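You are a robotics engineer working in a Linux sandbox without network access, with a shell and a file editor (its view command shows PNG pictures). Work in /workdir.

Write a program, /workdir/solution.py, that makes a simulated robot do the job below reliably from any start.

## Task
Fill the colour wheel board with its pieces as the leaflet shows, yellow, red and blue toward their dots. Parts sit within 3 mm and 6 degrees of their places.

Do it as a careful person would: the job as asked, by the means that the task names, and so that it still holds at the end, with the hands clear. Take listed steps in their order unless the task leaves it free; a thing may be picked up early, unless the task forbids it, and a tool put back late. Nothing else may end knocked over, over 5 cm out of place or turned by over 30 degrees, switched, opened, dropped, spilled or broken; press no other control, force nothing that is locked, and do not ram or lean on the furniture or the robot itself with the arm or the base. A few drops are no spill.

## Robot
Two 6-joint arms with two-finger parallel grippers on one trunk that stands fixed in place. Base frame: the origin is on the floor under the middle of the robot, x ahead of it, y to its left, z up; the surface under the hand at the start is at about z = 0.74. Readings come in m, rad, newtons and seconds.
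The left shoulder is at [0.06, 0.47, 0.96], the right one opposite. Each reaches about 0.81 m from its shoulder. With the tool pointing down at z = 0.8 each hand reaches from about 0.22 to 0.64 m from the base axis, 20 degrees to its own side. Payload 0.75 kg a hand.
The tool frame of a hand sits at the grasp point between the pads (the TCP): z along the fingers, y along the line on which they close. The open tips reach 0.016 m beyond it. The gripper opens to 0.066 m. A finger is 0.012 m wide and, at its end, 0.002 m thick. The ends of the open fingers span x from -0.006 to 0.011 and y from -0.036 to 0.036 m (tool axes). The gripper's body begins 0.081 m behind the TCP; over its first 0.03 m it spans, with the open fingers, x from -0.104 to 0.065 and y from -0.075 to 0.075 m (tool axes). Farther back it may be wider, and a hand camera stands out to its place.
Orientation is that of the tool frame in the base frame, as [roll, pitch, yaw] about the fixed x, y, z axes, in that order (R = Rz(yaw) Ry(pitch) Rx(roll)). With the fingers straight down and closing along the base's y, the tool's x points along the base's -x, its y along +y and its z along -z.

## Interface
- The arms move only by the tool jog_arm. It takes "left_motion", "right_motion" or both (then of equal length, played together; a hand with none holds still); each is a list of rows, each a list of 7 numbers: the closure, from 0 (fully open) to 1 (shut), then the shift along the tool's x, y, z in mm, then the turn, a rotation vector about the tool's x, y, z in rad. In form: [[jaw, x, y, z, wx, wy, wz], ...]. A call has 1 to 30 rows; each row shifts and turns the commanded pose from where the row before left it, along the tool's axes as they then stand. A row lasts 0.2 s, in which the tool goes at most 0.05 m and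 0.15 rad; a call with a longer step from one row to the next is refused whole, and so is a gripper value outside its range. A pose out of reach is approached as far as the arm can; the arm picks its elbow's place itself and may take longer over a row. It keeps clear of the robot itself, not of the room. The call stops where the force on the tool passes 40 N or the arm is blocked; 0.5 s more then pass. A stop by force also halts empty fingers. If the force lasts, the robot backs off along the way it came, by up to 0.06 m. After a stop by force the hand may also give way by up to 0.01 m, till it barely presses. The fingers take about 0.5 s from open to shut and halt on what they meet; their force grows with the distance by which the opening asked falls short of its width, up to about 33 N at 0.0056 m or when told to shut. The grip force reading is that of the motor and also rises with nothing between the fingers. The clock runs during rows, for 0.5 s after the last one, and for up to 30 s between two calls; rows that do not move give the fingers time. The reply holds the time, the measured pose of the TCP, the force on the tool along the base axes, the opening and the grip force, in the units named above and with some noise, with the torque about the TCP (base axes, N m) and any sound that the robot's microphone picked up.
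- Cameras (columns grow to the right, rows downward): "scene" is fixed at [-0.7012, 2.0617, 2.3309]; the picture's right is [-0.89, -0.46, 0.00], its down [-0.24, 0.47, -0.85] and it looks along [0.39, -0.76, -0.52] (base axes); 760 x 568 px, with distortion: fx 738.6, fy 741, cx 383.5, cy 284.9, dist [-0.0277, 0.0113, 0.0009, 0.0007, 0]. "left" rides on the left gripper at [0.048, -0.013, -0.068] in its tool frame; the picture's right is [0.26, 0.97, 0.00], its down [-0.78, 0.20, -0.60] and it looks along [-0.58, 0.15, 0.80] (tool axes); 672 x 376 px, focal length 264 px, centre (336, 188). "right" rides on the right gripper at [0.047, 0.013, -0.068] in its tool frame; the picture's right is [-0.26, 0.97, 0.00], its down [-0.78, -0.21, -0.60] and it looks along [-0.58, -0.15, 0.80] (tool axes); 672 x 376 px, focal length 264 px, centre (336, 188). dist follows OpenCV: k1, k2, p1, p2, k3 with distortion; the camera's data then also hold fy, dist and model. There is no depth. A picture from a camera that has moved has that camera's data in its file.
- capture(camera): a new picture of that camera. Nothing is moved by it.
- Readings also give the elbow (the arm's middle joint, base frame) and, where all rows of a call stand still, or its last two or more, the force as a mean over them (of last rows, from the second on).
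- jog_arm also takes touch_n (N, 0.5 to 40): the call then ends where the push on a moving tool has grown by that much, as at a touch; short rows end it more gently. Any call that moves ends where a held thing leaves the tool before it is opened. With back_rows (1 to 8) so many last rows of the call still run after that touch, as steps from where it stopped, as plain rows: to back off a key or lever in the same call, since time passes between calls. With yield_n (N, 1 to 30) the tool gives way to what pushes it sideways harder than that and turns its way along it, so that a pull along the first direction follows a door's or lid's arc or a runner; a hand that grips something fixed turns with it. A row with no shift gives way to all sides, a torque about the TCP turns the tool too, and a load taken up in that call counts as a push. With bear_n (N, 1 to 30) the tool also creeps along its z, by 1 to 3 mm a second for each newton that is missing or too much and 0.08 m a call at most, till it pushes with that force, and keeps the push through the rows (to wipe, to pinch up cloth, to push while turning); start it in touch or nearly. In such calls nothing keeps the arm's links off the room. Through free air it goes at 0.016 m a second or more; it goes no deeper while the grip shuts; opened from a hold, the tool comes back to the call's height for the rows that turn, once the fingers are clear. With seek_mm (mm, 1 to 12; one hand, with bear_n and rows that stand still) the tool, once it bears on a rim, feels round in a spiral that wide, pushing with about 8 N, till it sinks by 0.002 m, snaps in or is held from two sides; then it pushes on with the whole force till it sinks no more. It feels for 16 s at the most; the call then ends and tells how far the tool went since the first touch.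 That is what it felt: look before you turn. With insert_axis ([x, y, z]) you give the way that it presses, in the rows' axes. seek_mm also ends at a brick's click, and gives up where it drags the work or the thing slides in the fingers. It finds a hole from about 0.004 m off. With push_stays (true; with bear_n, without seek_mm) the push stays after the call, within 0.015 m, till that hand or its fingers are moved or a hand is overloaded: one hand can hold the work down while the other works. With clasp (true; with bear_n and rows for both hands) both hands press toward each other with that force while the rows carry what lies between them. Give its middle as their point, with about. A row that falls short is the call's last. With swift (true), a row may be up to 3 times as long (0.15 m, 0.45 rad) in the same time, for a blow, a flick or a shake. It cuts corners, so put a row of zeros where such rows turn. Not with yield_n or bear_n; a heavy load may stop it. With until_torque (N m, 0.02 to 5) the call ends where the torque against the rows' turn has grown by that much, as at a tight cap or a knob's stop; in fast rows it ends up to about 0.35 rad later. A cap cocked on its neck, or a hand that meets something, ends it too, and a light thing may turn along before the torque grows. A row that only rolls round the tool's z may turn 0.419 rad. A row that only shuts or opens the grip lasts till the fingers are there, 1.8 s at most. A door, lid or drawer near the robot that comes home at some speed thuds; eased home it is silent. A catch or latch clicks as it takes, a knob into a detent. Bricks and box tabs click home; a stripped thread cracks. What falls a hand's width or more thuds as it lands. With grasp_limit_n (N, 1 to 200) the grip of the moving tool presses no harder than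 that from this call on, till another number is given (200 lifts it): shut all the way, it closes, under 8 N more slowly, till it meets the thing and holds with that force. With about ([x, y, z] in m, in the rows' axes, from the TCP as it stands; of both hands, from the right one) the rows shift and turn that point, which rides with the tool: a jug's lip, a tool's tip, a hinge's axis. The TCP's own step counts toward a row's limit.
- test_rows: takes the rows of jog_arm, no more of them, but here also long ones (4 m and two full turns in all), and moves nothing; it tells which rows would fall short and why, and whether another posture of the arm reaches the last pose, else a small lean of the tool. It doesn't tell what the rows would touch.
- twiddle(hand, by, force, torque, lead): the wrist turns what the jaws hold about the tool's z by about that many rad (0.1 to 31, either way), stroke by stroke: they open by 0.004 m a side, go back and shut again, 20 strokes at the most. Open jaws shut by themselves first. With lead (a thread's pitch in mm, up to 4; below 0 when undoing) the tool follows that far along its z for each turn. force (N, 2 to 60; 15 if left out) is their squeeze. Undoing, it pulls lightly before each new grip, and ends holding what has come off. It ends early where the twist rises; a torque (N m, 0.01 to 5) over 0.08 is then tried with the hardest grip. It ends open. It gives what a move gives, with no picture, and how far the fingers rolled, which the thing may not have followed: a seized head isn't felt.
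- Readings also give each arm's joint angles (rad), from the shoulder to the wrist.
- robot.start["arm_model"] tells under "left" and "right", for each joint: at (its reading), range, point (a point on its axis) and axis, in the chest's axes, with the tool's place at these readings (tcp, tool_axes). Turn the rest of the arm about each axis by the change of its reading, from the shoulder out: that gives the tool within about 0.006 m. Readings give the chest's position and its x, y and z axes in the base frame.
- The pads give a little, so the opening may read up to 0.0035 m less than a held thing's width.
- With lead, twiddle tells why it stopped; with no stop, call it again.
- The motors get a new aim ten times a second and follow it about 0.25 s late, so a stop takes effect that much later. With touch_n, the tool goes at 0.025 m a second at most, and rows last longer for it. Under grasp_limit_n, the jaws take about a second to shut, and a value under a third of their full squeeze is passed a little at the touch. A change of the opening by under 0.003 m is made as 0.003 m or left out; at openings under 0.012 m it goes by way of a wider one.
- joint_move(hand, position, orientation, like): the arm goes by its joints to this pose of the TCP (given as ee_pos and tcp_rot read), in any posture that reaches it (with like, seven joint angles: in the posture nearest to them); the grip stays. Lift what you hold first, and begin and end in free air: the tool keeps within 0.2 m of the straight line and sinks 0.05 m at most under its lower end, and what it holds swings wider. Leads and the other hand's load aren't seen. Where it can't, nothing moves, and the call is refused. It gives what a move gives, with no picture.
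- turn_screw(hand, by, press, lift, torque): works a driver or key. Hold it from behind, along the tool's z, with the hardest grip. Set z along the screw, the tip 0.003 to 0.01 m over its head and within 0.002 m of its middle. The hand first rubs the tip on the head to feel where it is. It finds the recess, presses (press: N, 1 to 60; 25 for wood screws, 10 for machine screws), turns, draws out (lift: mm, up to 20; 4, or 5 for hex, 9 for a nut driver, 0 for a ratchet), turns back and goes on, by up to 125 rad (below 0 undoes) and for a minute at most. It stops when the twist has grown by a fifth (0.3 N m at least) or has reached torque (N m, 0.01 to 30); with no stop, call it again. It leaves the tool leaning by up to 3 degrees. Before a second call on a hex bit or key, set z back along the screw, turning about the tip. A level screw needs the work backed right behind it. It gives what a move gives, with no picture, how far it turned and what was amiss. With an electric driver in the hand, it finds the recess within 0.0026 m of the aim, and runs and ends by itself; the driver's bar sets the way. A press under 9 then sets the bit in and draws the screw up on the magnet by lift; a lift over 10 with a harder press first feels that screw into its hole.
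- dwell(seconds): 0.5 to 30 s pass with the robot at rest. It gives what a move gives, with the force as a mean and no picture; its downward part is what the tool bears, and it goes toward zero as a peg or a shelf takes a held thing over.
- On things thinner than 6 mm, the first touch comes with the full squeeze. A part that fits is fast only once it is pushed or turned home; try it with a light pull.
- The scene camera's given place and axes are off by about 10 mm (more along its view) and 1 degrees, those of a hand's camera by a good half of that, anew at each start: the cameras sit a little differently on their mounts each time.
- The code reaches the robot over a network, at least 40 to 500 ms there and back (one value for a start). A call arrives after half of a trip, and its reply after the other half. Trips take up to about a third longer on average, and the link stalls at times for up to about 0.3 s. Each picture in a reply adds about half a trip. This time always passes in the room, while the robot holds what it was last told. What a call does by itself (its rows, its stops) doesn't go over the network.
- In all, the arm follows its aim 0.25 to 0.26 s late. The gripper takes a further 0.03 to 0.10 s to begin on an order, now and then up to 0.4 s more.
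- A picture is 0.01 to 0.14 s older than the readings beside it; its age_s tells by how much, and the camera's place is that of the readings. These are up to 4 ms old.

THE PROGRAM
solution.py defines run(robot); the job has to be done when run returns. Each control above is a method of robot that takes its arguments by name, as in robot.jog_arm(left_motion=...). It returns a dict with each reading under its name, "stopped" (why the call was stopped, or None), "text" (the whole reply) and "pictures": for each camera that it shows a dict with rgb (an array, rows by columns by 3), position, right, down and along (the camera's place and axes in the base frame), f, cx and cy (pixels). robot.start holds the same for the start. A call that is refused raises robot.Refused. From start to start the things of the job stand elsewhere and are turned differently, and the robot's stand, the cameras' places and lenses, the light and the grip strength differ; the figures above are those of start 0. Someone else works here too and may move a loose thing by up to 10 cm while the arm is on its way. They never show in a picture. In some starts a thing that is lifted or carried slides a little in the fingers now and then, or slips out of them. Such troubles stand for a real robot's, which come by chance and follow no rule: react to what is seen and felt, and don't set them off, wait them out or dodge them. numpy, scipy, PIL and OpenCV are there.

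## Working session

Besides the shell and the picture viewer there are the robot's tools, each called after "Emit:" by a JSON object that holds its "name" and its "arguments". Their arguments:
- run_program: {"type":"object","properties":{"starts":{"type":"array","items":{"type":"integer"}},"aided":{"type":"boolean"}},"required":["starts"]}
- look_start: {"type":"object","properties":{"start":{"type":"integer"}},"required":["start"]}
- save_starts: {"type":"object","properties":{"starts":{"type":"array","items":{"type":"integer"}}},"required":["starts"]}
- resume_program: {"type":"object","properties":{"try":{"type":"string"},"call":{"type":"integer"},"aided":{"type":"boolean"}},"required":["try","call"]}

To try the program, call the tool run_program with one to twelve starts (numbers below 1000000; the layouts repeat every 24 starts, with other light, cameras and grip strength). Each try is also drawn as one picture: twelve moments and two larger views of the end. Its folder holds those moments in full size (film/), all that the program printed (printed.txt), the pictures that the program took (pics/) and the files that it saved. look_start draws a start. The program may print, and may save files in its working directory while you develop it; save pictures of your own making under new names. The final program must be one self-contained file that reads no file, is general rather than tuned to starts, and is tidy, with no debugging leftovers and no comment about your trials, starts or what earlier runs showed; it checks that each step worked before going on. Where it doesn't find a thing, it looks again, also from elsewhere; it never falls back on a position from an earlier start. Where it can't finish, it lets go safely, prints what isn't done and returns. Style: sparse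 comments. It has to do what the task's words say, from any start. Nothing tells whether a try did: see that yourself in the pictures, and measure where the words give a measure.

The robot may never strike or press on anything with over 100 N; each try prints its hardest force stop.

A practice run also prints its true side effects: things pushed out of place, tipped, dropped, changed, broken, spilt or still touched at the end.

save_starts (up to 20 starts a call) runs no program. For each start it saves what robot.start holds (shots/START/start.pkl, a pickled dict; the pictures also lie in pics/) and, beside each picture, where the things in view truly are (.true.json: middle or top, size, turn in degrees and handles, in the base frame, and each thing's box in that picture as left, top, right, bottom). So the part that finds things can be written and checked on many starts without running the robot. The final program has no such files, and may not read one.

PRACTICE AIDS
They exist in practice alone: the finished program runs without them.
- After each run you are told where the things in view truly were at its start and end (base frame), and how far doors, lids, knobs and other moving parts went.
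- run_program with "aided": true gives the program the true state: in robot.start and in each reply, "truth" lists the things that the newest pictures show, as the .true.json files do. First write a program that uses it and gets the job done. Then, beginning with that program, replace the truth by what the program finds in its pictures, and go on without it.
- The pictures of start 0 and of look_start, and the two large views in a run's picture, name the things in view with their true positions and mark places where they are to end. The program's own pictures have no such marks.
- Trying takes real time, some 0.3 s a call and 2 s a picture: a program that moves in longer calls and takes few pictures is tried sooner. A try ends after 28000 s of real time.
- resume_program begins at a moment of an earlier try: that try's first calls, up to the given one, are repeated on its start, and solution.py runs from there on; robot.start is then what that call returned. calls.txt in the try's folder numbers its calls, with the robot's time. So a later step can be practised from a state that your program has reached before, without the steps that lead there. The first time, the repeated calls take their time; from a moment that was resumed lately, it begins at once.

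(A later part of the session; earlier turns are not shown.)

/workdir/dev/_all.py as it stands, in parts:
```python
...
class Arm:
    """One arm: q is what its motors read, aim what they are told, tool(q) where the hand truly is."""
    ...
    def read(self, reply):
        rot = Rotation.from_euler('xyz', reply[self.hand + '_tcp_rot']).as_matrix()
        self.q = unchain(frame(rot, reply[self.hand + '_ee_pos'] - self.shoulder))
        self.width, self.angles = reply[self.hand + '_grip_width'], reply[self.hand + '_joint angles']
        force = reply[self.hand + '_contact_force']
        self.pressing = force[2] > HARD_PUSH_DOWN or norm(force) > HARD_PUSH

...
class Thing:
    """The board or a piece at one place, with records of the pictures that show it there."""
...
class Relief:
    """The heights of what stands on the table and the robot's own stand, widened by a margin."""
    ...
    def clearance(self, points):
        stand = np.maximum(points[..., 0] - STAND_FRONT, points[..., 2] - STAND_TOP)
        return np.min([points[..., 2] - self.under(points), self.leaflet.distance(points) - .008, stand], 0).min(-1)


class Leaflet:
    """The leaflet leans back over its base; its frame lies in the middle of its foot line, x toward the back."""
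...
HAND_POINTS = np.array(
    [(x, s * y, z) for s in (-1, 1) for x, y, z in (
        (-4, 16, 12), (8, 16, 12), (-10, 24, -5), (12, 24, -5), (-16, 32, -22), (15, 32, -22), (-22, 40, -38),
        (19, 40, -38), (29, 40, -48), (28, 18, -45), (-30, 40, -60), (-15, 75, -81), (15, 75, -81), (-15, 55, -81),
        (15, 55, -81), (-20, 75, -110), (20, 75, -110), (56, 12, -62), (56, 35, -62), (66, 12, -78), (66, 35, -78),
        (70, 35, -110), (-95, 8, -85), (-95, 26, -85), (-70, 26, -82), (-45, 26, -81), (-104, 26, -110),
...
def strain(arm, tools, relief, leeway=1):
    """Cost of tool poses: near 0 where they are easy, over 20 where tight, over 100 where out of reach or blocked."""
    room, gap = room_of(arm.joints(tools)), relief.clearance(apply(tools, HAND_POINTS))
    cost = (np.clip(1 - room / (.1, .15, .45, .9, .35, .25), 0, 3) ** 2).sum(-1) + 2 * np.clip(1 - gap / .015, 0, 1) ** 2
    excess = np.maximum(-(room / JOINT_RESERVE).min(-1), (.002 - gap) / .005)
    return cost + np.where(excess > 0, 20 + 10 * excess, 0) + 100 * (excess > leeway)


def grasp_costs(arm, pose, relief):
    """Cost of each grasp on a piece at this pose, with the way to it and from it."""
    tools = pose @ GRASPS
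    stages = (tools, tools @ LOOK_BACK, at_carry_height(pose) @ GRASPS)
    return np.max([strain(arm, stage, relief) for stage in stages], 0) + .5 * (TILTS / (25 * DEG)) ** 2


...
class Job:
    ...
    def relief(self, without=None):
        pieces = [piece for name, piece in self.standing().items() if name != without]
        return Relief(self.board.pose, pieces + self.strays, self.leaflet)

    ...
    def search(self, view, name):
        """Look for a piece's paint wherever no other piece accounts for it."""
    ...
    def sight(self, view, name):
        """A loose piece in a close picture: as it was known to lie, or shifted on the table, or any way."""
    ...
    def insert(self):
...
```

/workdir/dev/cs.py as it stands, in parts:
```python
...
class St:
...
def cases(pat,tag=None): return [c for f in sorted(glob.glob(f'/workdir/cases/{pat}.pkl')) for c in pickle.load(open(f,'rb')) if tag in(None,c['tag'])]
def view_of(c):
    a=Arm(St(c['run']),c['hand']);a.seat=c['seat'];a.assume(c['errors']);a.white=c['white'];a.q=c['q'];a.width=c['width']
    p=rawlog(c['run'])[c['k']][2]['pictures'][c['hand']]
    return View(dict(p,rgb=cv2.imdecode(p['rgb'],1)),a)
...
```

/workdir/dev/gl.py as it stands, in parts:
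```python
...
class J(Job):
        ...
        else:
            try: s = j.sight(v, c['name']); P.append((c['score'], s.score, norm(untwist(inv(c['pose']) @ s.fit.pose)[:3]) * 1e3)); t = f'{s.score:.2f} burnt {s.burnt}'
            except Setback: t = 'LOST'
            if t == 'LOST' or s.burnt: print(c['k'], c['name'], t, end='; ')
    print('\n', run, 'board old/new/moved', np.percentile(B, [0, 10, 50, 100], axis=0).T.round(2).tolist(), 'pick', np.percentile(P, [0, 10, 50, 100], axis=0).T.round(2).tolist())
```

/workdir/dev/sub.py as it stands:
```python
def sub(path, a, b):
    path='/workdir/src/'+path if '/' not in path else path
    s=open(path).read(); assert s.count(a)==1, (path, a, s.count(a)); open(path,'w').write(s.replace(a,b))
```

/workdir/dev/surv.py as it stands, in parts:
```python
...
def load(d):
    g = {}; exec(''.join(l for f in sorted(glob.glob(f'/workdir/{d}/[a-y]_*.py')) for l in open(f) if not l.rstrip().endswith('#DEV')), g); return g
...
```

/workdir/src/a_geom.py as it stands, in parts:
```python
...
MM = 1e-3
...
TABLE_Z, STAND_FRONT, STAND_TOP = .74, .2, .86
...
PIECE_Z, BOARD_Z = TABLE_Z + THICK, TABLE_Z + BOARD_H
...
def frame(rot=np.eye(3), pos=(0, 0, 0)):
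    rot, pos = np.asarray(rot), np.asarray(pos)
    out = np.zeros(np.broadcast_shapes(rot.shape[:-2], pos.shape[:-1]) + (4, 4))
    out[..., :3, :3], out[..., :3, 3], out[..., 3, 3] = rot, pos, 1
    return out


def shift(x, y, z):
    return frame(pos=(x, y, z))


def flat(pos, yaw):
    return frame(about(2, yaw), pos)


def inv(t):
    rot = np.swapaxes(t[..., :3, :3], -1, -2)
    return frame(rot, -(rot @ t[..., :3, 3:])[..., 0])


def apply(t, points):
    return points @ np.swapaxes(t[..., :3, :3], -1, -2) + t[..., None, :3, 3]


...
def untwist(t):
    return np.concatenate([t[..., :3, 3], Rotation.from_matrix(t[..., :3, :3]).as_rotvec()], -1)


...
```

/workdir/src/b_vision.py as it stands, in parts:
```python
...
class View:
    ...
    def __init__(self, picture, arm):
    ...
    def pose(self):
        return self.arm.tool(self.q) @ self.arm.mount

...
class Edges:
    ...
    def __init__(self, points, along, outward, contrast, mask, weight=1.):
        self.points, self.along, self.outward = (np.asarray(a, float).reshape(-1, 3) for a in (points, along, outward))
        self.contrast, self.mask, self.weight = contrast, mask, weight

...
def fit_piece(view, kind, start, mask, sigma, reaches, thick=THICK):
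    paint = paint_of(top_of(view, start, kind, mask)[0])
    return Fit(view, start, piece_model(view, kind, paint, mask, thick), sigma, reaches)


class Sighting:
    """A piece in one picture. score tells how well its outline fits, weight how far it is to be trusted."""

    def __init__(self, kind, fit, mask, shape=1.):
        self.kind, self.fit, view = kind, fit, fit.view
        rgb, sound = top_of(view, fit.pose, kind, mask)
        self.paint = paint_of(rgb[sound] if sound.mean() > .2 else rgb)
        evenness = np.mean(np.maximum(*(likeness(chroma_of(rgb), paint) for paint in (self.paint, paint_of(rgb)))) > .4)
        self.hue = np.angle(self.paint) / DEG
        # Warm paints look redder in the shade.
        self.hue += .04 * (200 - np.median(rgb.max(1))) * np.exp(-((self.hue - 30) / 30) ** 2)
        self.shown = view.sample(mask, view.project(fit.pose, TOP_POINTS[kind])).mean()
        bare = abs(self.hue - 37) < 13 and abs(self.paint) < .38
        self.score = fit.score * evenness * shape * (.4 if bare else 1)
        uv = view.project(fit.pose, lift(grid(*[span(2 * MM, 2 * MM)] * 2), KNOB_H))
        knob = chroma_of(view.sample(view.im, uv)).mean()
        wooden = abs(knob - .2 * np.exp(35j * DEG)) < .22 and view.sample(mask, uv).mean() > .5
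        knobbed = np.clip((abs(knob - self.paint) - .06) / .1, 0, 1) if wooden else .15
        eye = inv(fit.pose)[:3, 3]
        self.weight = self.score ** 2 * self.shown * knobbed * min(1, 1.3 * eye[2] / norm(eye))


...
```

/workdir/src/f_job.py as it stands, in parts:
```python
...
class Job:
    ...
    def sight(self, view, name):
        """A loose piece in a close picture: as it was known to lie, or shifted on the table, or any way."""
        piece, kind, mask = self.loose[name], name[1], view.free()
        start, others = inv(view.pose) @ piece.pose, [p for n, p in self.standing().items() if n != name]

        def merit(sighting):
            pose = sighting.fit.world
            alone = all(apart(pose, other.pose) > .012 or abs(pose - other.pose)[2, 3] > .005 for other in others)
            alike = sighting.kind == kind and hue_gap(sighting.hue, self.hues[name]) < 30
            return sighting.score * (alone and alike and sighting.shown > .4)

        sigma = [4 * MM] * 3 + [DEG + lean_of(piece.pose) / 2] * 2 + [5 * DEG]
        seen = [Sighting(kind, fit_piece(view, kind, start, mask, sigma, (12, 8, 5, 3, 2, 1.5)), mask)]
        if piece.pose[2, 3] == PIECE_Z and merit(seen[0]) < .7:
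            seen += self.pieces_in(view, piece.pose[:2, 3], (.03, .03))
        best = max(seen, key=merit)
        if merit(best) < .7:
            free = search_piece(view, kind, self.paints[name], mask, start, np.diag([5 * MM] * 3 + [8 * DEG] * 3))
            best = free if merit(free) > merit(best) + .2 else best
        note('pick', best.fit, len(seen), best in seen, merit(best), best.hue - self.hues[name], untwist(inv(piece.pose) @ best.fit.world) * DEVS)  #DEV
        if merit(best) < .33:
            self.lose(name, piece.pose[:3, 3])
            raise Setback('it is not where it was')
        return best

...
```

View /workdir/v/a.png

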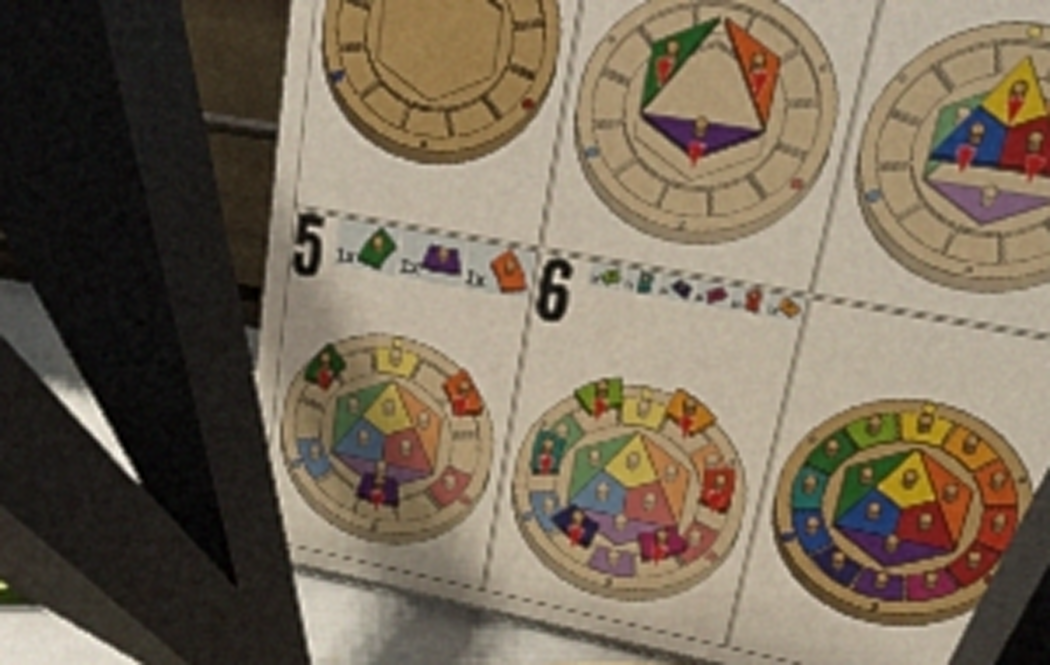

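```bash
cd /workdir && sed -i "s/ burnt {s.burnt}//; s/ or s.burnt:/:/" dev/gl.py && OMP_NUM_THREADS=1 python dev/gl.py 024_start2172 017_start22 019_start67; cat > dev/stand.py <<'EOF'
import sys; sys.path.insert(0, '/workdir/dev')
from cs import *
import re
c = cases('017_start22', 'pick')[0]
arms = [Arm(St(c['run']), h) for h in ('left', 'right')]
board = Thing('board', flat((.445, 0, BOARD_Z), 0)); relief = Relief(board.pose, [], Leaflet(board))
bad = frame(Rotation.from_euler('xyz', [3.096, -.464, .065]).as_matrix(), (.2712 + .012, .0641, .7921 - .025))
print('bad grasp gap', relief.clearance(apply(bad, HAND_POINTS)), strain(arms[1], bad, relief))
D = pickle.load(open('runs/028_start2900/probe.pkl', 'rb')); g = []
for hand, sh, a, b, text in D:
    m = re.search(r'short: row 9 \(.*short by ([\d.]+) m', text)
    if m: P = apply(shift(float(m[1]), 0, 0) @ b, HAND_POINTS); g.append(np.maximum(P[:, 0] - STAND_FRONT, P[:, 2] - STAND_TOP).min())
print('gap at the robot\'s own boundary', np.percentile(g, [50, 95, 99, 100]) * 1e3)
for x in (.24, .26, .28, .3, .33):
    print(x, [[int((grasp_costs(a, flat((x, y, PIECE_Z), 0), relief).min(1) < 10).sum()) for a in arms] for y in (-.55, -.45, -.3, -.15, 0, .1, .3, .5)])
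EOF
OMP_NUM_THREADS=1 python dev/stand.py
```

```text
158 ('orange', 'triangle') LOST; 445 ('orange', 'segment') LOST; 
 024_start2172 board old/new/moved [[0.36, 0.47, 0.55, 0.92], [0.41, 0.54, 0.61, 0.92], [0.0, 0.01, 0.02, 0.71]] pick [[0.47, 0.65, 0.78, 0.92], [0.38, 0.58, 0.77, 0.92], [0.0, 0.0, 0.0, 6.2]]

 017_start22 board old/new/moved [[0.68, 0.7, 0.81, 0.86], [0.68, 0.71, 0.81, 0.86], [0.0, 0.0, 0.0, 0.02]] pick [[0.63, 0.71, 0.91, 0.94], [0.62, 0.71, 0.91, 0.94], [0.0, 0.0, 0.0, 0.0]]

 019_start67 board old/new/moved [[0.68, 0.7, 0.76, 0.88], [0.68, 0.7, 0.76, 0.88], [0.0, 0.0, 0.0, 0.01]] pick [[0.75, 0.81, 0.86, 0.92], [0.75, 0.81, 0.86, 0.92], [0.0, 0.0, 0.0, 0.0]]
bad grasp gap -0.04223527127951454 210.47054255902907
gap at the robot's own boundary [-17.12  -6.83  -6.04  27.73]
0.24 [[0, 17], [0, 15], [0, 20], [1, 22], [19, 19], [22, 7], [20, 0], [15, 0]]
0.26 [[0, 26], [0, 26], [0, 25], [4, 27], [25, 25], [27, 8], [25, 0], [26, 0]]
0.28 [[0, 33], [0, 32], [0, 32], [6, 33], [34, 34], [33, 11], [32, 0], [32, 0]]
0.3 [[0, 33], [0, 32], [0, 33], [9, 34], [9, 9], [34, 16], [33, 0], [32, 0]]
0.33 [[0, 34], [0, 34], [0, 34], [11, 35], [0, 0], [34, 18], [34, 0], [34, 0]]
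```

```bash
cd /workdir && cat > dev/gl3.py <<'EOF'
exec(open('/workdir/dev/gl.py').read().split('for run in')[0])
import builtins
for c in cases('024_start2172', 'pick'):
    v = view_of(c); j = J(c, v)
    try: s = j.sight(v, c['name'])
    except Setback: continue
    d = untwist(inv(c['pose']) @ s.fit.pose)
    if norm(d[:3]) > 1 * MM or s.score < .5:
        print(c['k'], c['name'], 'old', round(c['score'], 2), 'new', round(s.fit.score, 2), round(s.score, 2), d * DEVS, 'vs known', untwist(inv(c['guess']) @ s.fit.world) * DEVS, 'old vs known', untwist(inv(c['guess']) @ v.pose @ c['pose']) * DEVS)
EOF
OMP_NUM_THREADS=1 python dev/gl3.py
```

```text
162 ('orange', 'triangle') old 0.84 new 0.56 0.56 [  0.18  -5.72   2.39 -27.65  -8.67  15.13] vs known [  0.69  -6.81   2.88 -28.03  -9.07  14.98] old vs known [ 0.54 -1.1   0.46 -0.31 -0.46 -0.06]
253 ('yellow', 'kite') old 0.47 new 0.51 0.38 [-0.03  0.04  0.1   0.06  0.02 -0.04] vs known [ 1.5  -0.98  1.13 -0.5  -0.68 -0.86] old vs known [ 1.53 -1.02  1.03 -0.56 -0.7  -0.83]
602 ('amber', 'segment') old 0.65 new 0.76 0.38 [ 0.01  0.01 -0.01 -0.02  0.02  0.  ] vs known [ 1.03 -0.73 -1.21  0.29 -0.23  0.05] old vs known [ 1.02 -0.73 -1.19  0.31 -0.25  0.05]
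```

```bash
cd /workdir && OMP_NUM_THREADS=1 python - <<'EOF'
import sys; sys.path.insert(0, 'dev')
from sub import sub
sub('b_vision.py', "def __init__(self, kind, fit, mask, shape=1.):", "def __init__(self, kind, fit, mask, shape=1., maybe_wood=True):")
sub('b_vision.py', "bare = abs(self.hue - 37) < 13", "bare = maybe_wood and abs(self.hue - 37) < 13")
sub('f_job.py', """        seen = [Sighting(kind, fit_piece(view, kind, start, mask, sigma, (12, 8, 5, 3, 2, 1.5)), mask)]
        if piece.pose[2, 3] == PIECE_Z and merit(seen[0]) < .7:
""", """        fit, on_table = fit_piece(view, kind, start, mask, sigma, (12, 8, 5, 3, 2, 1.5)), piece.pose[2, 3] == PIECE_Z
        seen = [Sighting(kind, fit, mask, maybe_wood=not on_table)]
        if on_table and merit(seen[0]) < .7:
""")
EOF
OMP_NUM_THREADS=1 python dev/gl3.py; OMP_NUM_THREADS=1 python dev/gl.py 024_start2172 019_start67; rm -rf src_v7; cp -r src src_v7; ./build.sh dev
```

```text
253 ('yellow', 'kite') old 0.47 new 0.51 0.38 [-0.03  0.04  0.1   0.06  0.02 -0.04] vs known [ 1.5  -0.98  1.13 -0.5  -0.68 -0.86] old vs known [ 1.53 -1.02  1.03 -0.56 -0.7  -0.83]
602 ('amber', 'segment') old 0.65 new 0.76 0.38 [ 0.01  0.01 -0.01 -0.02  0.02  0.  ] vs known [ 1.03 -0.73 -1.21  0.29 -0.23  0.05] old vs known [ 1.02 -0.73 -1.19  0.31 -0.25  0.05]

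 024_start2172 board old/new/moved [[0.36, 0.47, 0.55, 0.92], [0.41, 0.54, 0.61, 0.92], [0.0, 0.01, 0.02, 0.71]] pick [[0.47, 0.65, 0.77, 0.92], [0.38, 0.64, 0.78, 0.92], [0.0, 0.0, 0.0, 0.18]]

 019_start67 board old/new/moved [[0.68, 0.7, 0.76, 0.88], [0.68, 0.7, 0.76, 0.88], [0.0, 0.0, 0.0, 0.01]] pick [[0.75, 0.81, 0.86, 0.92], [0.75, 0.81, 0.86, 0.92], [0.0, 0.0, 0.0, 0.0]]
```

```bash
cd /workdir && ls && cat build.sh && wc -l src/* && ls runs | tail -5
```

```text
__pycache__
build.sh
cases
dev
mont.py
pics
runs
shots
solution.py
src
src_v1
src_v2
src_v3
src_v4
src_v5
src_v6
src_v7
start0
v
#!/bin/sh
# ./build.sh dev [extra]  |  ./build.sh
cd /workdir
if [ "$1" = dev ]; then shift; cat src/[a-y]_*.py "$@" dev/z_log.py > solution.py
else cat src/[a-y]_*.py | grep -v '#DEV$' > solution.py; fi
python -m py_compile solution.py
  124 src/a_geom.py
  492 src/b_vision.py
  218 src/c_arm.py
  192 src/d_scene.py
  121 src/e_plan.py
  579 src/f_job.py
 1726 total
024_start2900
025_start2900
026_start2900
027_start2900
028_start2900
```

```bash
cd /workdir && cat solution.py | sed -n 1,520p
```

```text
"""Fill the colour wheel board with its 18 pieces, in the leaflet's order."""
import itertools
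from collections import Counter

import cv2
import numpy as np
from numpy.linalg import norm
from scipy.optimize import linear_sum_assignment
from scipy.spatial.transform import Rotation

MM = 1e-3
DEG = np.pi / 180
UP = np.array([0., 0., 1.])

TABLE_Z, STAND_FRONT, STAND_TOP = .74, .2, .86

# The board's frame lies in its top face, x toward the yellow dot.
BOARD_H = 21.5 * MM
POCKET = 6 * MM
RIM_R, RING_OUT, RING_IN, WALL, HEXAGON_R, DOT_R = np.array([126.3, 110.2, 78.5, 1.6, 72.1, 119]) * MM

# A piece's frame lies in its top face, z along the knob, x away from the board's middle.
THICK, KNOB_R, KNOB_H = 9 * MM, 6.4 * MM, 16 * MM
PIECE_Z, BOARD_Z = TABLE_Z + THICK, TABLE_Z + BOARD_H
OUTLINE = {
    'segment': np.array([(15.38, 9.5), (12.39, 26.55), (-17.58, 18.61), (-15.78, 6.29),
                         (-15.78, -6.29), (-17.58, -18.61), (12.39, -26.55), (15.38, -9.5)]) * MM,
    'kite': np.array([(41.1, 0), (-11.75, 30.5), (-29.35, 0), (-11.75, -30.5)]) * MM,
    'triangle': np.array([(23, 0), (-11.5, 59.5), (-11.5, -59.5)]) * MM}
SEAT_R = {'segment': 94 * MM, 'kite': 30.2 * MM, 'triangle': 48.2 * MM}

# Clockwise from the yellow dot, 30 degrees apart, with the hue of each paint.
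HUE = {'yellow': 55, 'amber': 40, 'orange': 23.5, 'vermilion': 9, 'red': -3, 'magenta': -36,
       'violet': -86, 'indigo': -117, 'blue': -140, 'turquoise': -174, 'green': 129, 'lime': 75}
STEPS = [[(colour, kind) for colour in colours.split()] for kind, colours in (
    ('triangle', 'green violet orange'), ('kite', 'blue red yellow'), ('segment', 'blue red yellow'),
    ('segment', 'green violet orange'), ('segment', 'lime turquoise indigo magenta vermilion amber'))]
HEXAGON, ORDER = STEPS[0] + STEPS[1], sum(STEPS, [])


def turn(v):
    return Rotation.from_rotvec(np.asarray(v, float)).as_matrix()


def about(axis, angle):
    i, j = (axis + 1) % 3, (axis + 2) % 3
    out = np.zeros(np.shape(angle) + (3, 3))
    out[..., axis, axis] = 1
    out[..., i, i] = out[..., j, j] = np.cos(angle)
    out[..., j, i], out[..., i, j] = np.sin(angle), -np.sin(angle)
    return out


def frame(rot=np.eye(3), pos=(0, 0, 0)):
    rot, pos = np.asarray(rot), np.asarray(pos)
    out = np.zeros(np.broadcast_shapes(rot.shape[:-2], pos.shape[:-1]) + (4, 4))
    out[..., :3, :3], out[..., :3, 3], out[..., 3, 3] = rot, pos, 1
    return out


def shift(x, y, z):
    return frame(pos=(x, y, z))


def flat(pos, yaw):
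    return frame(about(2, yaw), pos)


def inv(t):
    rot = np.swapaxes(t[..., :3, :3], -1, -2)
    return frame(rot, -(rot @ t[..., :3, 3:])[..., 0])


def apply(t, points):
    return points @ np.swapaxes(t[..., :3, :3], -1, -2) + t[..., None, :3, 3]


def twist(x):
    return frame(turn(x[..., 3:]), x[..., :3])


def untwist(t):
    return np.concatenate([t[..., :3, 3], Rotation.from_matrix(t[..., :3, :3]).as_rotvec()], -1)


def yaw_of(t):
    return np.arctan2(t[..., 1, 0] - t[..., 0, 1], t[..., 0, 0] + t[..., 1, 1])


def lean_of(t):
    return np.arccos(np.clip(t[..., 2, 2], -1, 1))


def apart(a, b):
    return norm((a - b)[..., :2, 3], axis=-1)


def wrap(angle):
    return (angle + np.pi) % (2 * np.pi) - np.pi


def lift(xy, z=0.):
    xy = np.asarray(xy, float)
    return np.concatenate([xy, np.full(xy.shape[:-1] + (1,), z)], -1)


def circle(angles):
    return np.stack([np.cos(angles), np.sin(angles)], -1)


def grid(*axes):
    return np.stack(np.meshgrid(*axes, indexing='ij'), -1).reshape(-1, len(axes))


def span(half, step):
    n = int(round(half / step))
    return np.arange(-n, n + 1) * step


def seat(name):
    """Pose of a piece in its pocket, in the board's frame."""
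    colour, kind = name
    angle = -30 * DEG * list(HUE).index(colour)
    return flat(lift(SEAT_R[kind] * circle(angle), THICK - POCKET), angle)


# ---------------------------------------------------------------- pictures

FINGERTIP = np.array([2.3, 0, 16.5]) * MM
FINGER_PARTS = [np.array(part) * MM for part in (
    [(x, y, 16.5) for x in (-2.7, 7.3) for y in (0, 1.8)] + [(x, y, -38) for x in (-21.5, 18.5) for y in (5, 25.5)],
    [(x, y, z) for x, z in ((18, -35), (26, -41), (29, -48), (29, -60), (-30, -60), (-22, -35)) for y in (4, 27)])]
KNOB_BEVEL = 1.5 * MM
WOOD = .33 * np.exp(37j * DEG)
GLOW = .65 * WOOD
KNOB_HULL = np.vstack([lift(KNOB_R * circle(np.arange(12) * 30 * DEG), z) for z in (0, KNOB_H)])
BOARD_HULL = np.vstack([lift(RIM_R * circle(np.arange(36) * 10 * DEG), z) for z in (0, -BOARD_H)])


def nominal_mount(hand):
    s = 1 if hand == 'right' else -1
    axes = [[-.256 * s, -.7755, -.577], [.9667, -.2055 * s, -.1527 * s], [0, -.5969, .8023]]
    return frame(Rotation.from_matrix(axes).as_matrix(), (.0475, .013 * s, -.068))


def body_hull(kind):
    return np.vstack([lift(OUTLINE[kind], z) for z in (0, -THICK)])


def chroma_of(rgb):
    r, g, b = np.moveaxis(rgb, -1, 0)
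    return (r - .5 * (g + b) + .866j * (g - b)) / (np.maximum(np.maximum(r, g), b) + 12)


def likeness(chroma, paint):
    """1 where a colour is that paint in any light, 0 where it is not."""
    along = chroma / paint
    return np.clip(along.real, 0, 1) * np.exp(-(along.imag / (.4 * np.maximum(along.real, .2))) ** 2)


class View:
    """A hand camera's picture, white-balanced, with the arm's readings beside it."""

    def __init__(self, picture, arm):
        self.arm, self.q, self.width = arm, arm.q.copy(), arm.width
        self.f, self.centre = picture['f'], np.array([picture['cx'], picture['cy']]) - .5
        raw = cv2.GaussianBlur(np.asarray(picture['rgb'], np.float32), (0, 0), .6)
        self.size = np.array(raw.shape[1::-1])
        self.burnt = (raw.max(2) > 250).astype(np.float32)
        self.blank = self.burnt * (raw.min(2) > 150)
        self.im = raw / self.white_of(raw)
        self.lum = np.log(self.im[..., :2].mean(2) + 60)
        self.warm = (self.im[..., 0] - self.im[..., 2]) / (self.im.mean(2) + 40)

    def white_of(self, raw):
        pixels = raw[::4, ::4].reshape(-1, 3)
        pixels = pixels[(pixels.min(1) > 100) & (pixels.max(1) < 250) & (abs(chroma_of(pixels / self.arm.white)) < .13)]
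        if len(pixels) > 600:
            pixels = pixels[pixels.sum(1) >= np.median(pixels.sum(1))]
            self.arm.white = np.median(pixels / pixels.mean(1)[:, None], 0)
        return self.arm.white

    @property
    def pose(self):
        return self.arm.tool(self.q) @ self.arm.mount

    def pixels(self, points):
        return points[..., :2] / np.maximum(points[..., 2:], 4 * MM) * self.f + self.centre

    def project(self, pose, points):
        return self.pixels(apply(pose, points))

    def sample(self, image, uv):
        flat_uv = np.asarray(uv, np.float32).reshape(-1, 2)
        padded = np.zeros((len(flat_uv) // 1024 + 1, 1024, 2), np.float32)
        padded.reshape(-1, 2)[:len(flat_uv)] = flat_uv
        out = cv2.remap(image, padded, None, cv2.INTER_LINEAR, borderMode=cv2.BORDER_CONSTANT)
        return out.reshape((-1,) + image.shape[2:])[:len(flat_uv)].reshape(np.shape(uv)[:-1] + image.shape[2:])

    def cover(self, mask, pose, hull, grow=2):
        points = apply(pose, hull)
        if points[:, 2].max() > 10 * MM:
            corners = cv2.convexHull(np.int32(np.clip(self.pixels(points), -8000, 8000) * 4))
            cv2.fillConvexPoly(mask, corners, 0, cv2.LINE_8, 2)
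            cv2.polylines(mask, [corners], True, 0, 2 * grow, cv2.LINE_8, 2)

    def cover_piece(self, mask, pose, kind, grow=2):
        self.cover(mask, pose, body_hull(kind), grow)
        self.cover(mask, pose, KNOB_HULL, grow)

    def free(self):
        """Mask of what the gripper does not hide."""
        mask = np.zeros(self.im.shape[:2], np.float32)
        mask[2:-2, 2:-2] = 1
        for side, part in itertools.product((-1, 1), FINGER_PARTS):
            self.cover(mask, inv(self.arm.mount), (part + (0, self.width / 2, 0)) * (1, side, 1), 3)
        dark = cv2.morphologyEx(np.uint8(self.im.max(2) < 80), cv2.MORPH_OPEN, np.ones((15, 15)))
        dark[:self.size[1] * 2 // 3] = 0
        mask[cv2.dilate(dark, np.ones((9, 9))) > 0] = 0
        return mask


class Edges:
    """Points on an object's edges, with their directions, outward sides and how they show in a picture."""

    def __init__(self, points, along, outward, contrast, mask, weight=1.):
        self.points, self.along, self.outward = (np.asarray(a, float).reshape(-1, 3) for a in (points, along, outward))
        self.contrast, self.mask, self.weight = contrast, mask, weight

    def moved(self, pose):
        rot = pose[:3, :3].T
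        return Edges(apply(pose, self.points), self.along @ rot, self.outward @ rot, self.contrast, self.mask, self.weight)

    def shown(self, view, pose):
        points, rot = apply(pose, self.points), pose[:3, :3].T
        uv = view.pixels(points)
        normal = (view.pixels(points + 1e-4 * self.along @ rot) - uv)[:, ::-1] * (1, -1)
        normal /= norm(normal, axis=1)[:, None] + 1e-12
        normal *= np.sign(((view.pixels(points + 1e-4 * self.outward @ rot) - uv) * normal).sum(1))[:, None]
        seen = (points[:, 2] > 15 * MM) & (view.sample(self.mask, uv) > .9)
        return self.points[seen], uv[seen], normal[seen]

    def match(self, view, pose, reach):
        points, uv, normal = self.shown(view, pose)
        steps = span(reach + 2, .5)
        line = uv[:, None] + steps[:, None] * normal[:, None]
        contrast = self.contrast(line)[:, 1:-1]
        contrast = np.minimum(contrast, 2 + .3 * contrast)
        steps = steps[2:-2]
        best = np.clip((contrast * (1 - .5 * (steps / (reach + 1)) ** 2)).argmax(1), 1, len(steps) - 2)
        left, mid, right = (contrast[np.arange(len(best)), best + k] for k in (-1, 0, 1))
        offset = steps[best] + .5 * np.clip(.5 * (left - right) / np.minimum(left - 2 * mid + right, -1e-6), -1, 1)
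        strength = np.clip(mid - .2, 0, 1)
        # Where the picture is burnt out, a missing edge says little.
        weight = self.weight * (1 - .8 * view.sample(view.blank, uv) * (1 - strength))
        return points, uv + offset[:, None] * normal, normal, strength, weight


def fall_of(view, image, unit):
    def contrast(line):
        values = view.sample(image, line)
        return (values[:, :-2] - values[:, 2:]) / unit
    return contrast


def paint_edge(view, paint, glow=0., inner=False):
    """Where the paint ends, whatever shadow lies beyond; or, if inner, where it only changes its shade."""
    colour = 2 / 3 * (paint * np.exp(-2j * np.pi / 3 * np.arange(3))).real
    colour = np.float32(colour + 1 - colour.max())

    def contrast(line):
        rgb = view.sample(view.im, line)
        change = (rgb[:, :-2] - rgb[:, 2:]) / (3 + .012 * (rgb[:, :-2] + rgb[:, 2:]).max(2))[..., None]
        rgb = np.pad(rgb, ((0, 0), (5, 5), (0, 0)), 'edge')
        like = np.max([likeness(chroma_of(rgb), shade) for shade in {paint, paint + glow}], 0)
        if inner:
            return .5 * norm(change, axis=2) * np.clip(2 * np.minimum(like[:, 2:-10], like[:, 10:-2]), 0, 1)
        beyond = (rgb[:, 12:] + 5) / norm(rgb[:, 12:] + 5, axis=2)[..., None]
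        own = colour - (beyond @ colour)[..., None] * beyond
        return (change * own).sum(2) / np.maximum(norm(own, axis=2), .2) * np.clip(3 * like[:, 2:-10], .15, 1)
    return contrast


class Fit:
    """An object's pose in the camera's frame, found by drawing its edges onto those in the picture."""

    def __init__(self, view, start, model, sigma, reaches, prior=None):
        self.view, self.pose = view, start
        prior = start if prior is None else prior
        firmness = np.diag(1 / np.square(sigma)) if np.ndim(sigma) == 1 else sigma
        for reach in reaches:
            parts = [edges.match(view, self.pose, reach) for edges in model(self.pose)]
            points, found, normal, strength, weight = (np.concatenate(a) for a in zip(*parts))
            for _ in range(4):
                at = apply(self.pose, points)
                miss = ((view.pixels(at) - found) * normal).sum(1)
                slope = np.c_[normal, -(normal * at[:, :2]).sum(1) / at[:, 2]] * view.f / at[:, 2:] @ self.pose[:3, :3]
                slope = np.c_[slope, np.cross(points, slope)]
                trust = weight * strength / (1 + (2.5 * miss / reach) ** 2) ** 2
                self.information = slope.T @ (slope * trust[:, None])
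                pull = slope.T @ (trust * miss) + firmness @ untwist(inv(prior) @ self.pose)
                self.pose = self.pose @ twist(-np.linalg.solve(self.information + firmness, pull))
        self.count = len(points)  #DEV
        self.support = (weight * strength * np.exp(-miss ** 2)).sum()
        self.score = self.support / max(weight.sum(), 1)

    @property
    def world(self):
        return self.view.pose @ self.pose


def fit_fingers(views):
    """Where the camera really sits on the hand, from the open fingers, which stay put in its pictures."""
    view, mount = views[0], views[0].arm.mount
    bright = np.sort([v.im.max(2) for v in views], 0)[-1 - len(views) // 4]
    lines = [((7.3, 1.8, 16.5), (14.7, 17.3, -19.5), (1, 1, .5), 20), ((7.3, 0, 16.5), (-2.7, 0, 16.5), (0, 0, 1), 8),
             ((-2.7, 0, 16.5), (-15.1, 3.4, -19.5), (-1, -1, 0), 20)]
    rows = np.vstack([np.array([(a + t * np.subtract(b, a) + (0, view.width / MM / 2, 0), np.subtract(b, a), out)
                                for t in np.linspace(.08, .92, n)]) * (1, side, 1)
                      for side in (-1, 1) for a, b, out, n in lines])
    edges = Edges(rows[:, 0] * MM - FINGERTIP, rows[:, 1] / 10, rows[:, 2], fall_of(view, -bright, 15),
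                  np.ones_like(bright))
    start = inv(mount) @ frame(pos=FINGERTIP)
    points, _, normal = edges.shown(view, start)
    dark = cv2.GaussianBlur(np.clip((150 - bright) / 60, 0, 1), (0, 0), 1)
    moves, score = grid(*[span(21 * MM, 1.5 * MM)] * 3), 0
    for point, step in zip(apply(start, points), 4 * normal):
        uv = view.pixels(point + moves)
        score += view.sample(dark, uv - step) - view.sample(dark, uv + step)
    start = frame(pos=moves[score.argmax()]) @ start
    return Fit(view, start, lambda _: [edges], [.01] * 3 + [.1 * DEG] * 3, (5, 3, 2, 2))


# ---------------------------------------------------------------- pieces

def depth_in(kind, points):
    """How far inside a piece's outline these points lie."""
    corners = np.float32(OUTLINE[kind] / MM)
    return np.array([cv2.pointPolygonTest(corners, tuple(p), True) for p in points / MM]) * MM


def border_of(corners):
    rows = np.array([(a + t * (b - a), (b - a) / norm(b - a)) for a, b in zip(corners, np.roll(corners, -1, 0))
                     for t in np.linspace(0, 1, int(norm(b - a) / (2 * MM)) + 2)[1:-1]])
    return lift(rows[:, 0]), lift(rows[:, 1]), np.cross(lift(rows[:, 1]), UP)


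def top_points(kind):
    points = grid(span(60 * MM, 2 * MM), span(60 * MM, 2 * MM))
    return lift(points[(depth_in(kind, points) > 2 * MM) & (norm(points, axis=1) > KNOB_R + 2 * MM)])


BORDER = {kind: border_of(corners) for kind, corners in OUTLINE.items()}
TOP_POINTS = {kind: top_points(kind) for kind in OUTLINE}
RING = lift(circle(np.arange(24) * 15 * DEG))


def piece_model(view, kind, paint, mask, thick=THICK):
    """Edges of a piece, of whose sides so much shows."""
    points, along, outward = BORDER[kind]
    # Light thrown back by the wood tints the sides.
    outer, foot, inner = paint_edge(view, paint), paint_edge(view, paint, GLOW), paint_edge(view, paint, GLOW, True)

    def model(pose):
        eye = inv(pose)[:3, 3]
        clear = mask.copy()
        view.cover(clear, pose, KNOB_HULL)
        side = ((eye - points) * outward).sum(1) / ((eye - points) ** 2).sum(1) * thick * view.f
        edges = [Edges(points[pick] - depth * UP, along[pick], outward[pick], contrast, clear)
                 for pick, depth, contrast in ((side < 0, 0, outer), (side > 3, 0, inner), (side >= 0, thick, foot))]
        knob = KNOB_R * RING + np.where(RING @ eye < KNOB_R, KNOB_H - KNOB_BEVEL, 0)[:, None] * UP
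        pick = depth_in(kind, (eye + (knob - eye) * eye[2] / (eye[2] - knob[:, 2:]) + 2 * MM * RING)[:, :2]) > 0
        return edges + [Edges(knob[pick], np.cross(UP, RING[pick]), -RING[pick], outer, mask)]
    return model


def top_of(view, pose, kind, mask):
    """Colours on a piece's top face, and which of them are not burnt out."""
    clear = mask.copy()
    view.cover(clear, pose, KNOB_HULL, 1)
    uv = view.project(pose, TOP_POINTS[kind])
    uv = uv[view.sample(clear, uv) > .9]
    if len(uv) < 10:
        return np.zeros((1, 3)), np.ones(1, bool)
    return view.sample(view.im, uv), view.sample(view.burnt, uv) < .3


def paint_of(rgb):
    chroma = chroma_of(rgb)
    return np.median(chroma.real) + 1j * np.median(chroma.imag) + 1e-6


def fit_piece(view, kind, start, mask, sigma, reaches, thick=THICK):
    paint = paint_of(top_of(view, start, kind, mask)[0])
    return Fit(view, start, piece_model(view, kind, paint, mask, thick), sigma, reaches)


class Sighting:
    """A piece in one picture. score tells how well its outline fits, weight how far it is to be trusted."""

    def __init__(self, kind, fit, mask, shape=1., maybe_wood=True):
        self.kind, self.fit, view = kind, fit, fit.view
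        rgb, sound = top_of(view, fit.pose, kind, mask)
        self.paint = paint_of(rgb[sound] if sound.mean() > .2 else rgb)
        evenness = np.mean(np.maximum(*(likeness(chroma_of(rgb), paint) for paint in (self.paint, paint_of(rgb)))) > .4)
        self.hue = np.angle(self.paint) / DEG
        # Warm paints look redder in the shade.
        self.hue += .04 * (200 - np.median(rgb.max(1))) * np.exp(-((self.hue - 30) / 30) ** 2)
        self.shown = view.sample(mask, view.project(fit.pose, TOP_POINTS[kind])).mean()
        bare = maybe_wood and abs(self.hue - 37) < 13 and abs(self.paint) < .38
        self.score = fit.score * evenness * shape * (.4 if bare else 1)
        uv = view.project(fit.pose, lift(grid(*[span(2 * MM, 2 * MM)] * 2), KNOB_H))
        knob = chroma_of(view.sample(view.im, uv)).mean()
        wooden = abs(knob - .2 * np.exp(35j * DEG)) < .22 and view.sample(mask, uv).mean() > .5
        knobbed = np.clip((abs(knob - self.paint) - .06) / .1, 0, 1) if wooden else .15
        eye = inv(fit.pose)[:3, 3]
        self.weight = self.score ** 2 * self.shown * knobbed * min(1, 1.3 * eye[2] / norm(eye))


def match_outline(like, eye):
    """Best kind, shift and turn of a piece in a map of likeness seen from above, 2 mm to a cell."""
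    half = 38
    slant = -eye[:2] / eye[2] / (2 * MM)
    knob = np.int32(np.r_[np.zeros(2), slant * KNOB_H][[1, 0, 3, 2]] * 8 + half * 8 + .5).reshape(2, 2)
    best = []
    for kind, corners in OUTLINE.items():
        tries = []
        for yaw in np.arange(36) * 10 * DEG:
            top = corners @ about(2, yaw)[:2, :2].T / (2 * MM) + half
            body = np.zeros((2 * half + 1,) * 2, np.float32)
            for depth in (0, THICK / 2, THICK):
                cv2.fillPoly(body, [np.int32((top - slant * depth)[:, ::-1] * 8 + .5)], 1, cv2.LINE_8, 3)
            core = cv2.erode(body, np.ones((2, 2)))
            template = core - .8 * (cv2.dilate(body, cv2.getStructuringElement(cv2.MORPH_ELLIPSE, (7, 7))) - body)
            cv2.line(template, tuple(knob[0].tolist()), tuple(knob[1].tolist()), 0, 6, cv2.LINE_8, 3)
            score = cv2.matchTemplate(like, template, cv2.TM_CCORR) / np.abs(template).sum()
            cell = np.unravel_index(score.argmax(), score.shape)
            tries.append((score[cell], kind, (np.array(cell) + half - len(like) // 2) * 2 * MM, yaw))
        tries.sort(key=lambda t: -t[0])
        best += tries[:1] + [next(t for t in tries if abs(wrap(t[3] - tries[0][3])) > 50 * DEG)]
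    return sorted(best, key=lambda t: -t[0])


def find_pieces(view, mask, height, middle, half):
    """Pieces that lie flat with their top at this height, within half (x, y) of middle."""
    camera = view.pose
    xs, ys = (m + span(h + .11, 2 * MM) for m, h in zip(middle, half))
    cells = lift(grid(xs, ys), height).reshape(len(xs), len(ys), 3)
    points = apply(inv(camera), cells)
    uv = view.pixels(points)
    known = view.sample(mask, uv) * (points[..., 2] > .02) * (norm(points, axis=2) < 2.6 * (camera[2, 3] - height))
    chroma = chroma_of(view.sample(view.im, uv)) * known
    smooth = cv2.blur(chroma.real, (3, 3)) + 1j * cv2.blur(chroma.imag, (3, 3))
    seeds = np.zeros(smooth.shape)
    seeds[55:-55, 55:-55] = cv2.erode(abs(smooth), np.ones((3, 3)))[55:-55, 55:-55]
    found = []
    for _ in range(60):
        i, j = np.unravel_index(seeds.argmax(), seeds.shape)
        if seeds[i, j] < .17:
            break
        window = np.s_[i - 55:i + 56, j - 55:j + 56]
        soft = likeness(chroma[window], smooth[i, j] * .7)
        labels = cv2.connectedComponents(np.uint8(soft > .5))[1]
        blob = np.uint8((labels == labels[55, 55]) & (soft > .5))
        blob[55, 55] = 1
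        near = np.hypot(*np.mgrid[-55:56, -55:56]) < 25
        seeds[window][(cv2.dilate(blob, np.ones((5, 5))) > 0) & (near | (blob.sum() > 2500))] = 0
        if not 70 < blob.sum() < 2500:
            continue
        like = np.float32((2 * np.clip(2 * soft - .5, 0, 1) - 1) * known[window])
        tries = match_outline(like, camera[:3, 3] - cells[i, j])
        options = []
        for score, kind, offset, yaw in tries[:3]:
            if score > max(.35, tries[0][0] - .1):
                start = inv(camera) @ flat(cells[i, j] + lift(offset), yaw)
                scale = np.clip(2.5 * MM * view.f / norm(start[:3, 3]), 2, 6)
                fit = fit_piece(view, kind, start, mask, [.005] * 3 + [DEG, DEG, 10 * DEG], (1.5 * scale, scale, 2, 1.5))
                options.append(Sighting(kind, fit, mask, min(score / .7, 1)))
        if options:
            found.append(max(options, key=lambda s: s.score))
    kept = []
    for sighting in sorted(found, key=lambda s: -s.score):
        if (sighting.score > .3 and sighting.shown > .4 and abs(sighting.paint) > .15
                and all(apart(sighting.fit.world, k.fit.world) > .025 for k in kept)):
            kept.append(sighting)
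    return kept


def paint_map(view, paint, mask):
    """1 on that paint, -1 off it, 0 where the picture does not tell."""
    middle = max(.4, .3 + .75 * likeness(WOOD, paint))
    return np.float32(np.clip((likeness(chroma_of(view.im), paint) - middle) / .12, -1, 1) * mask)


def overlap(view, kind, painted, poses):
    """How well a piece at each of these poses covers its paint."""
    points, _, outward = (part[::2] for part in BORDER[kind])
    probes = [points + side * 1.5 * MM * outward - depth * UP for side in (-1, 1) for depth in (0, .7 * THICK)]
    top, foot, beside, below, knob = (view.sample(painted, view.project(poses, probe))
                                      for probe in probes + [4.5 * MM * RING[::3] + KNOB_H * UP])
    return (.7 * top + .3 * foot - np.minimum(beside, below)).mean(-1) - .3 * knob.mean(-1)


def search_piece(view, kind, paint, mask, guesses, spread):
    """A piece that may lie any way near one of the guesses; the rows of spread are the twists that are likely."""
    painted, random = cv2.GaussianBlur(paint_map(view, paint, mask), (0, 0), 1), np.random.default_rng(0)
    poses = np.reshape(guesses, (-1, 4, 4))
    for scale, count in ((1, 6000), (.5, 2500), (.3, 1500), (.2, 1500), (.1, 1000)):
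        poses = np.resize(poses, (count, 4, 4)) @ twist(scale * random.normal(size=(count, 6)) @ spread)
        poses = poses[np.argsort(-overlap(view, kind, painted, poses))[:count // 50]]
    model, firmness = piece_model(view, kind, paint, mask), np.linalg.inv(spread.T @ spread)
    fits = [Fit(view, pose, model, firmness, (6, 4, 3, 2.5, 2)) for pose in poses[:3]]
    return Sighting(kind, max(fits, key=lambda f: f.support), mask)


def fit_held(view, kind, paint, guess):
    """The piece in the fingers; guess is its pose in the tool's frame."""
    mask, start = view.free(), inv(view.arm.mount) @ guess
    across = guess[1, :3]
    along = np.cross(across, UP)
```

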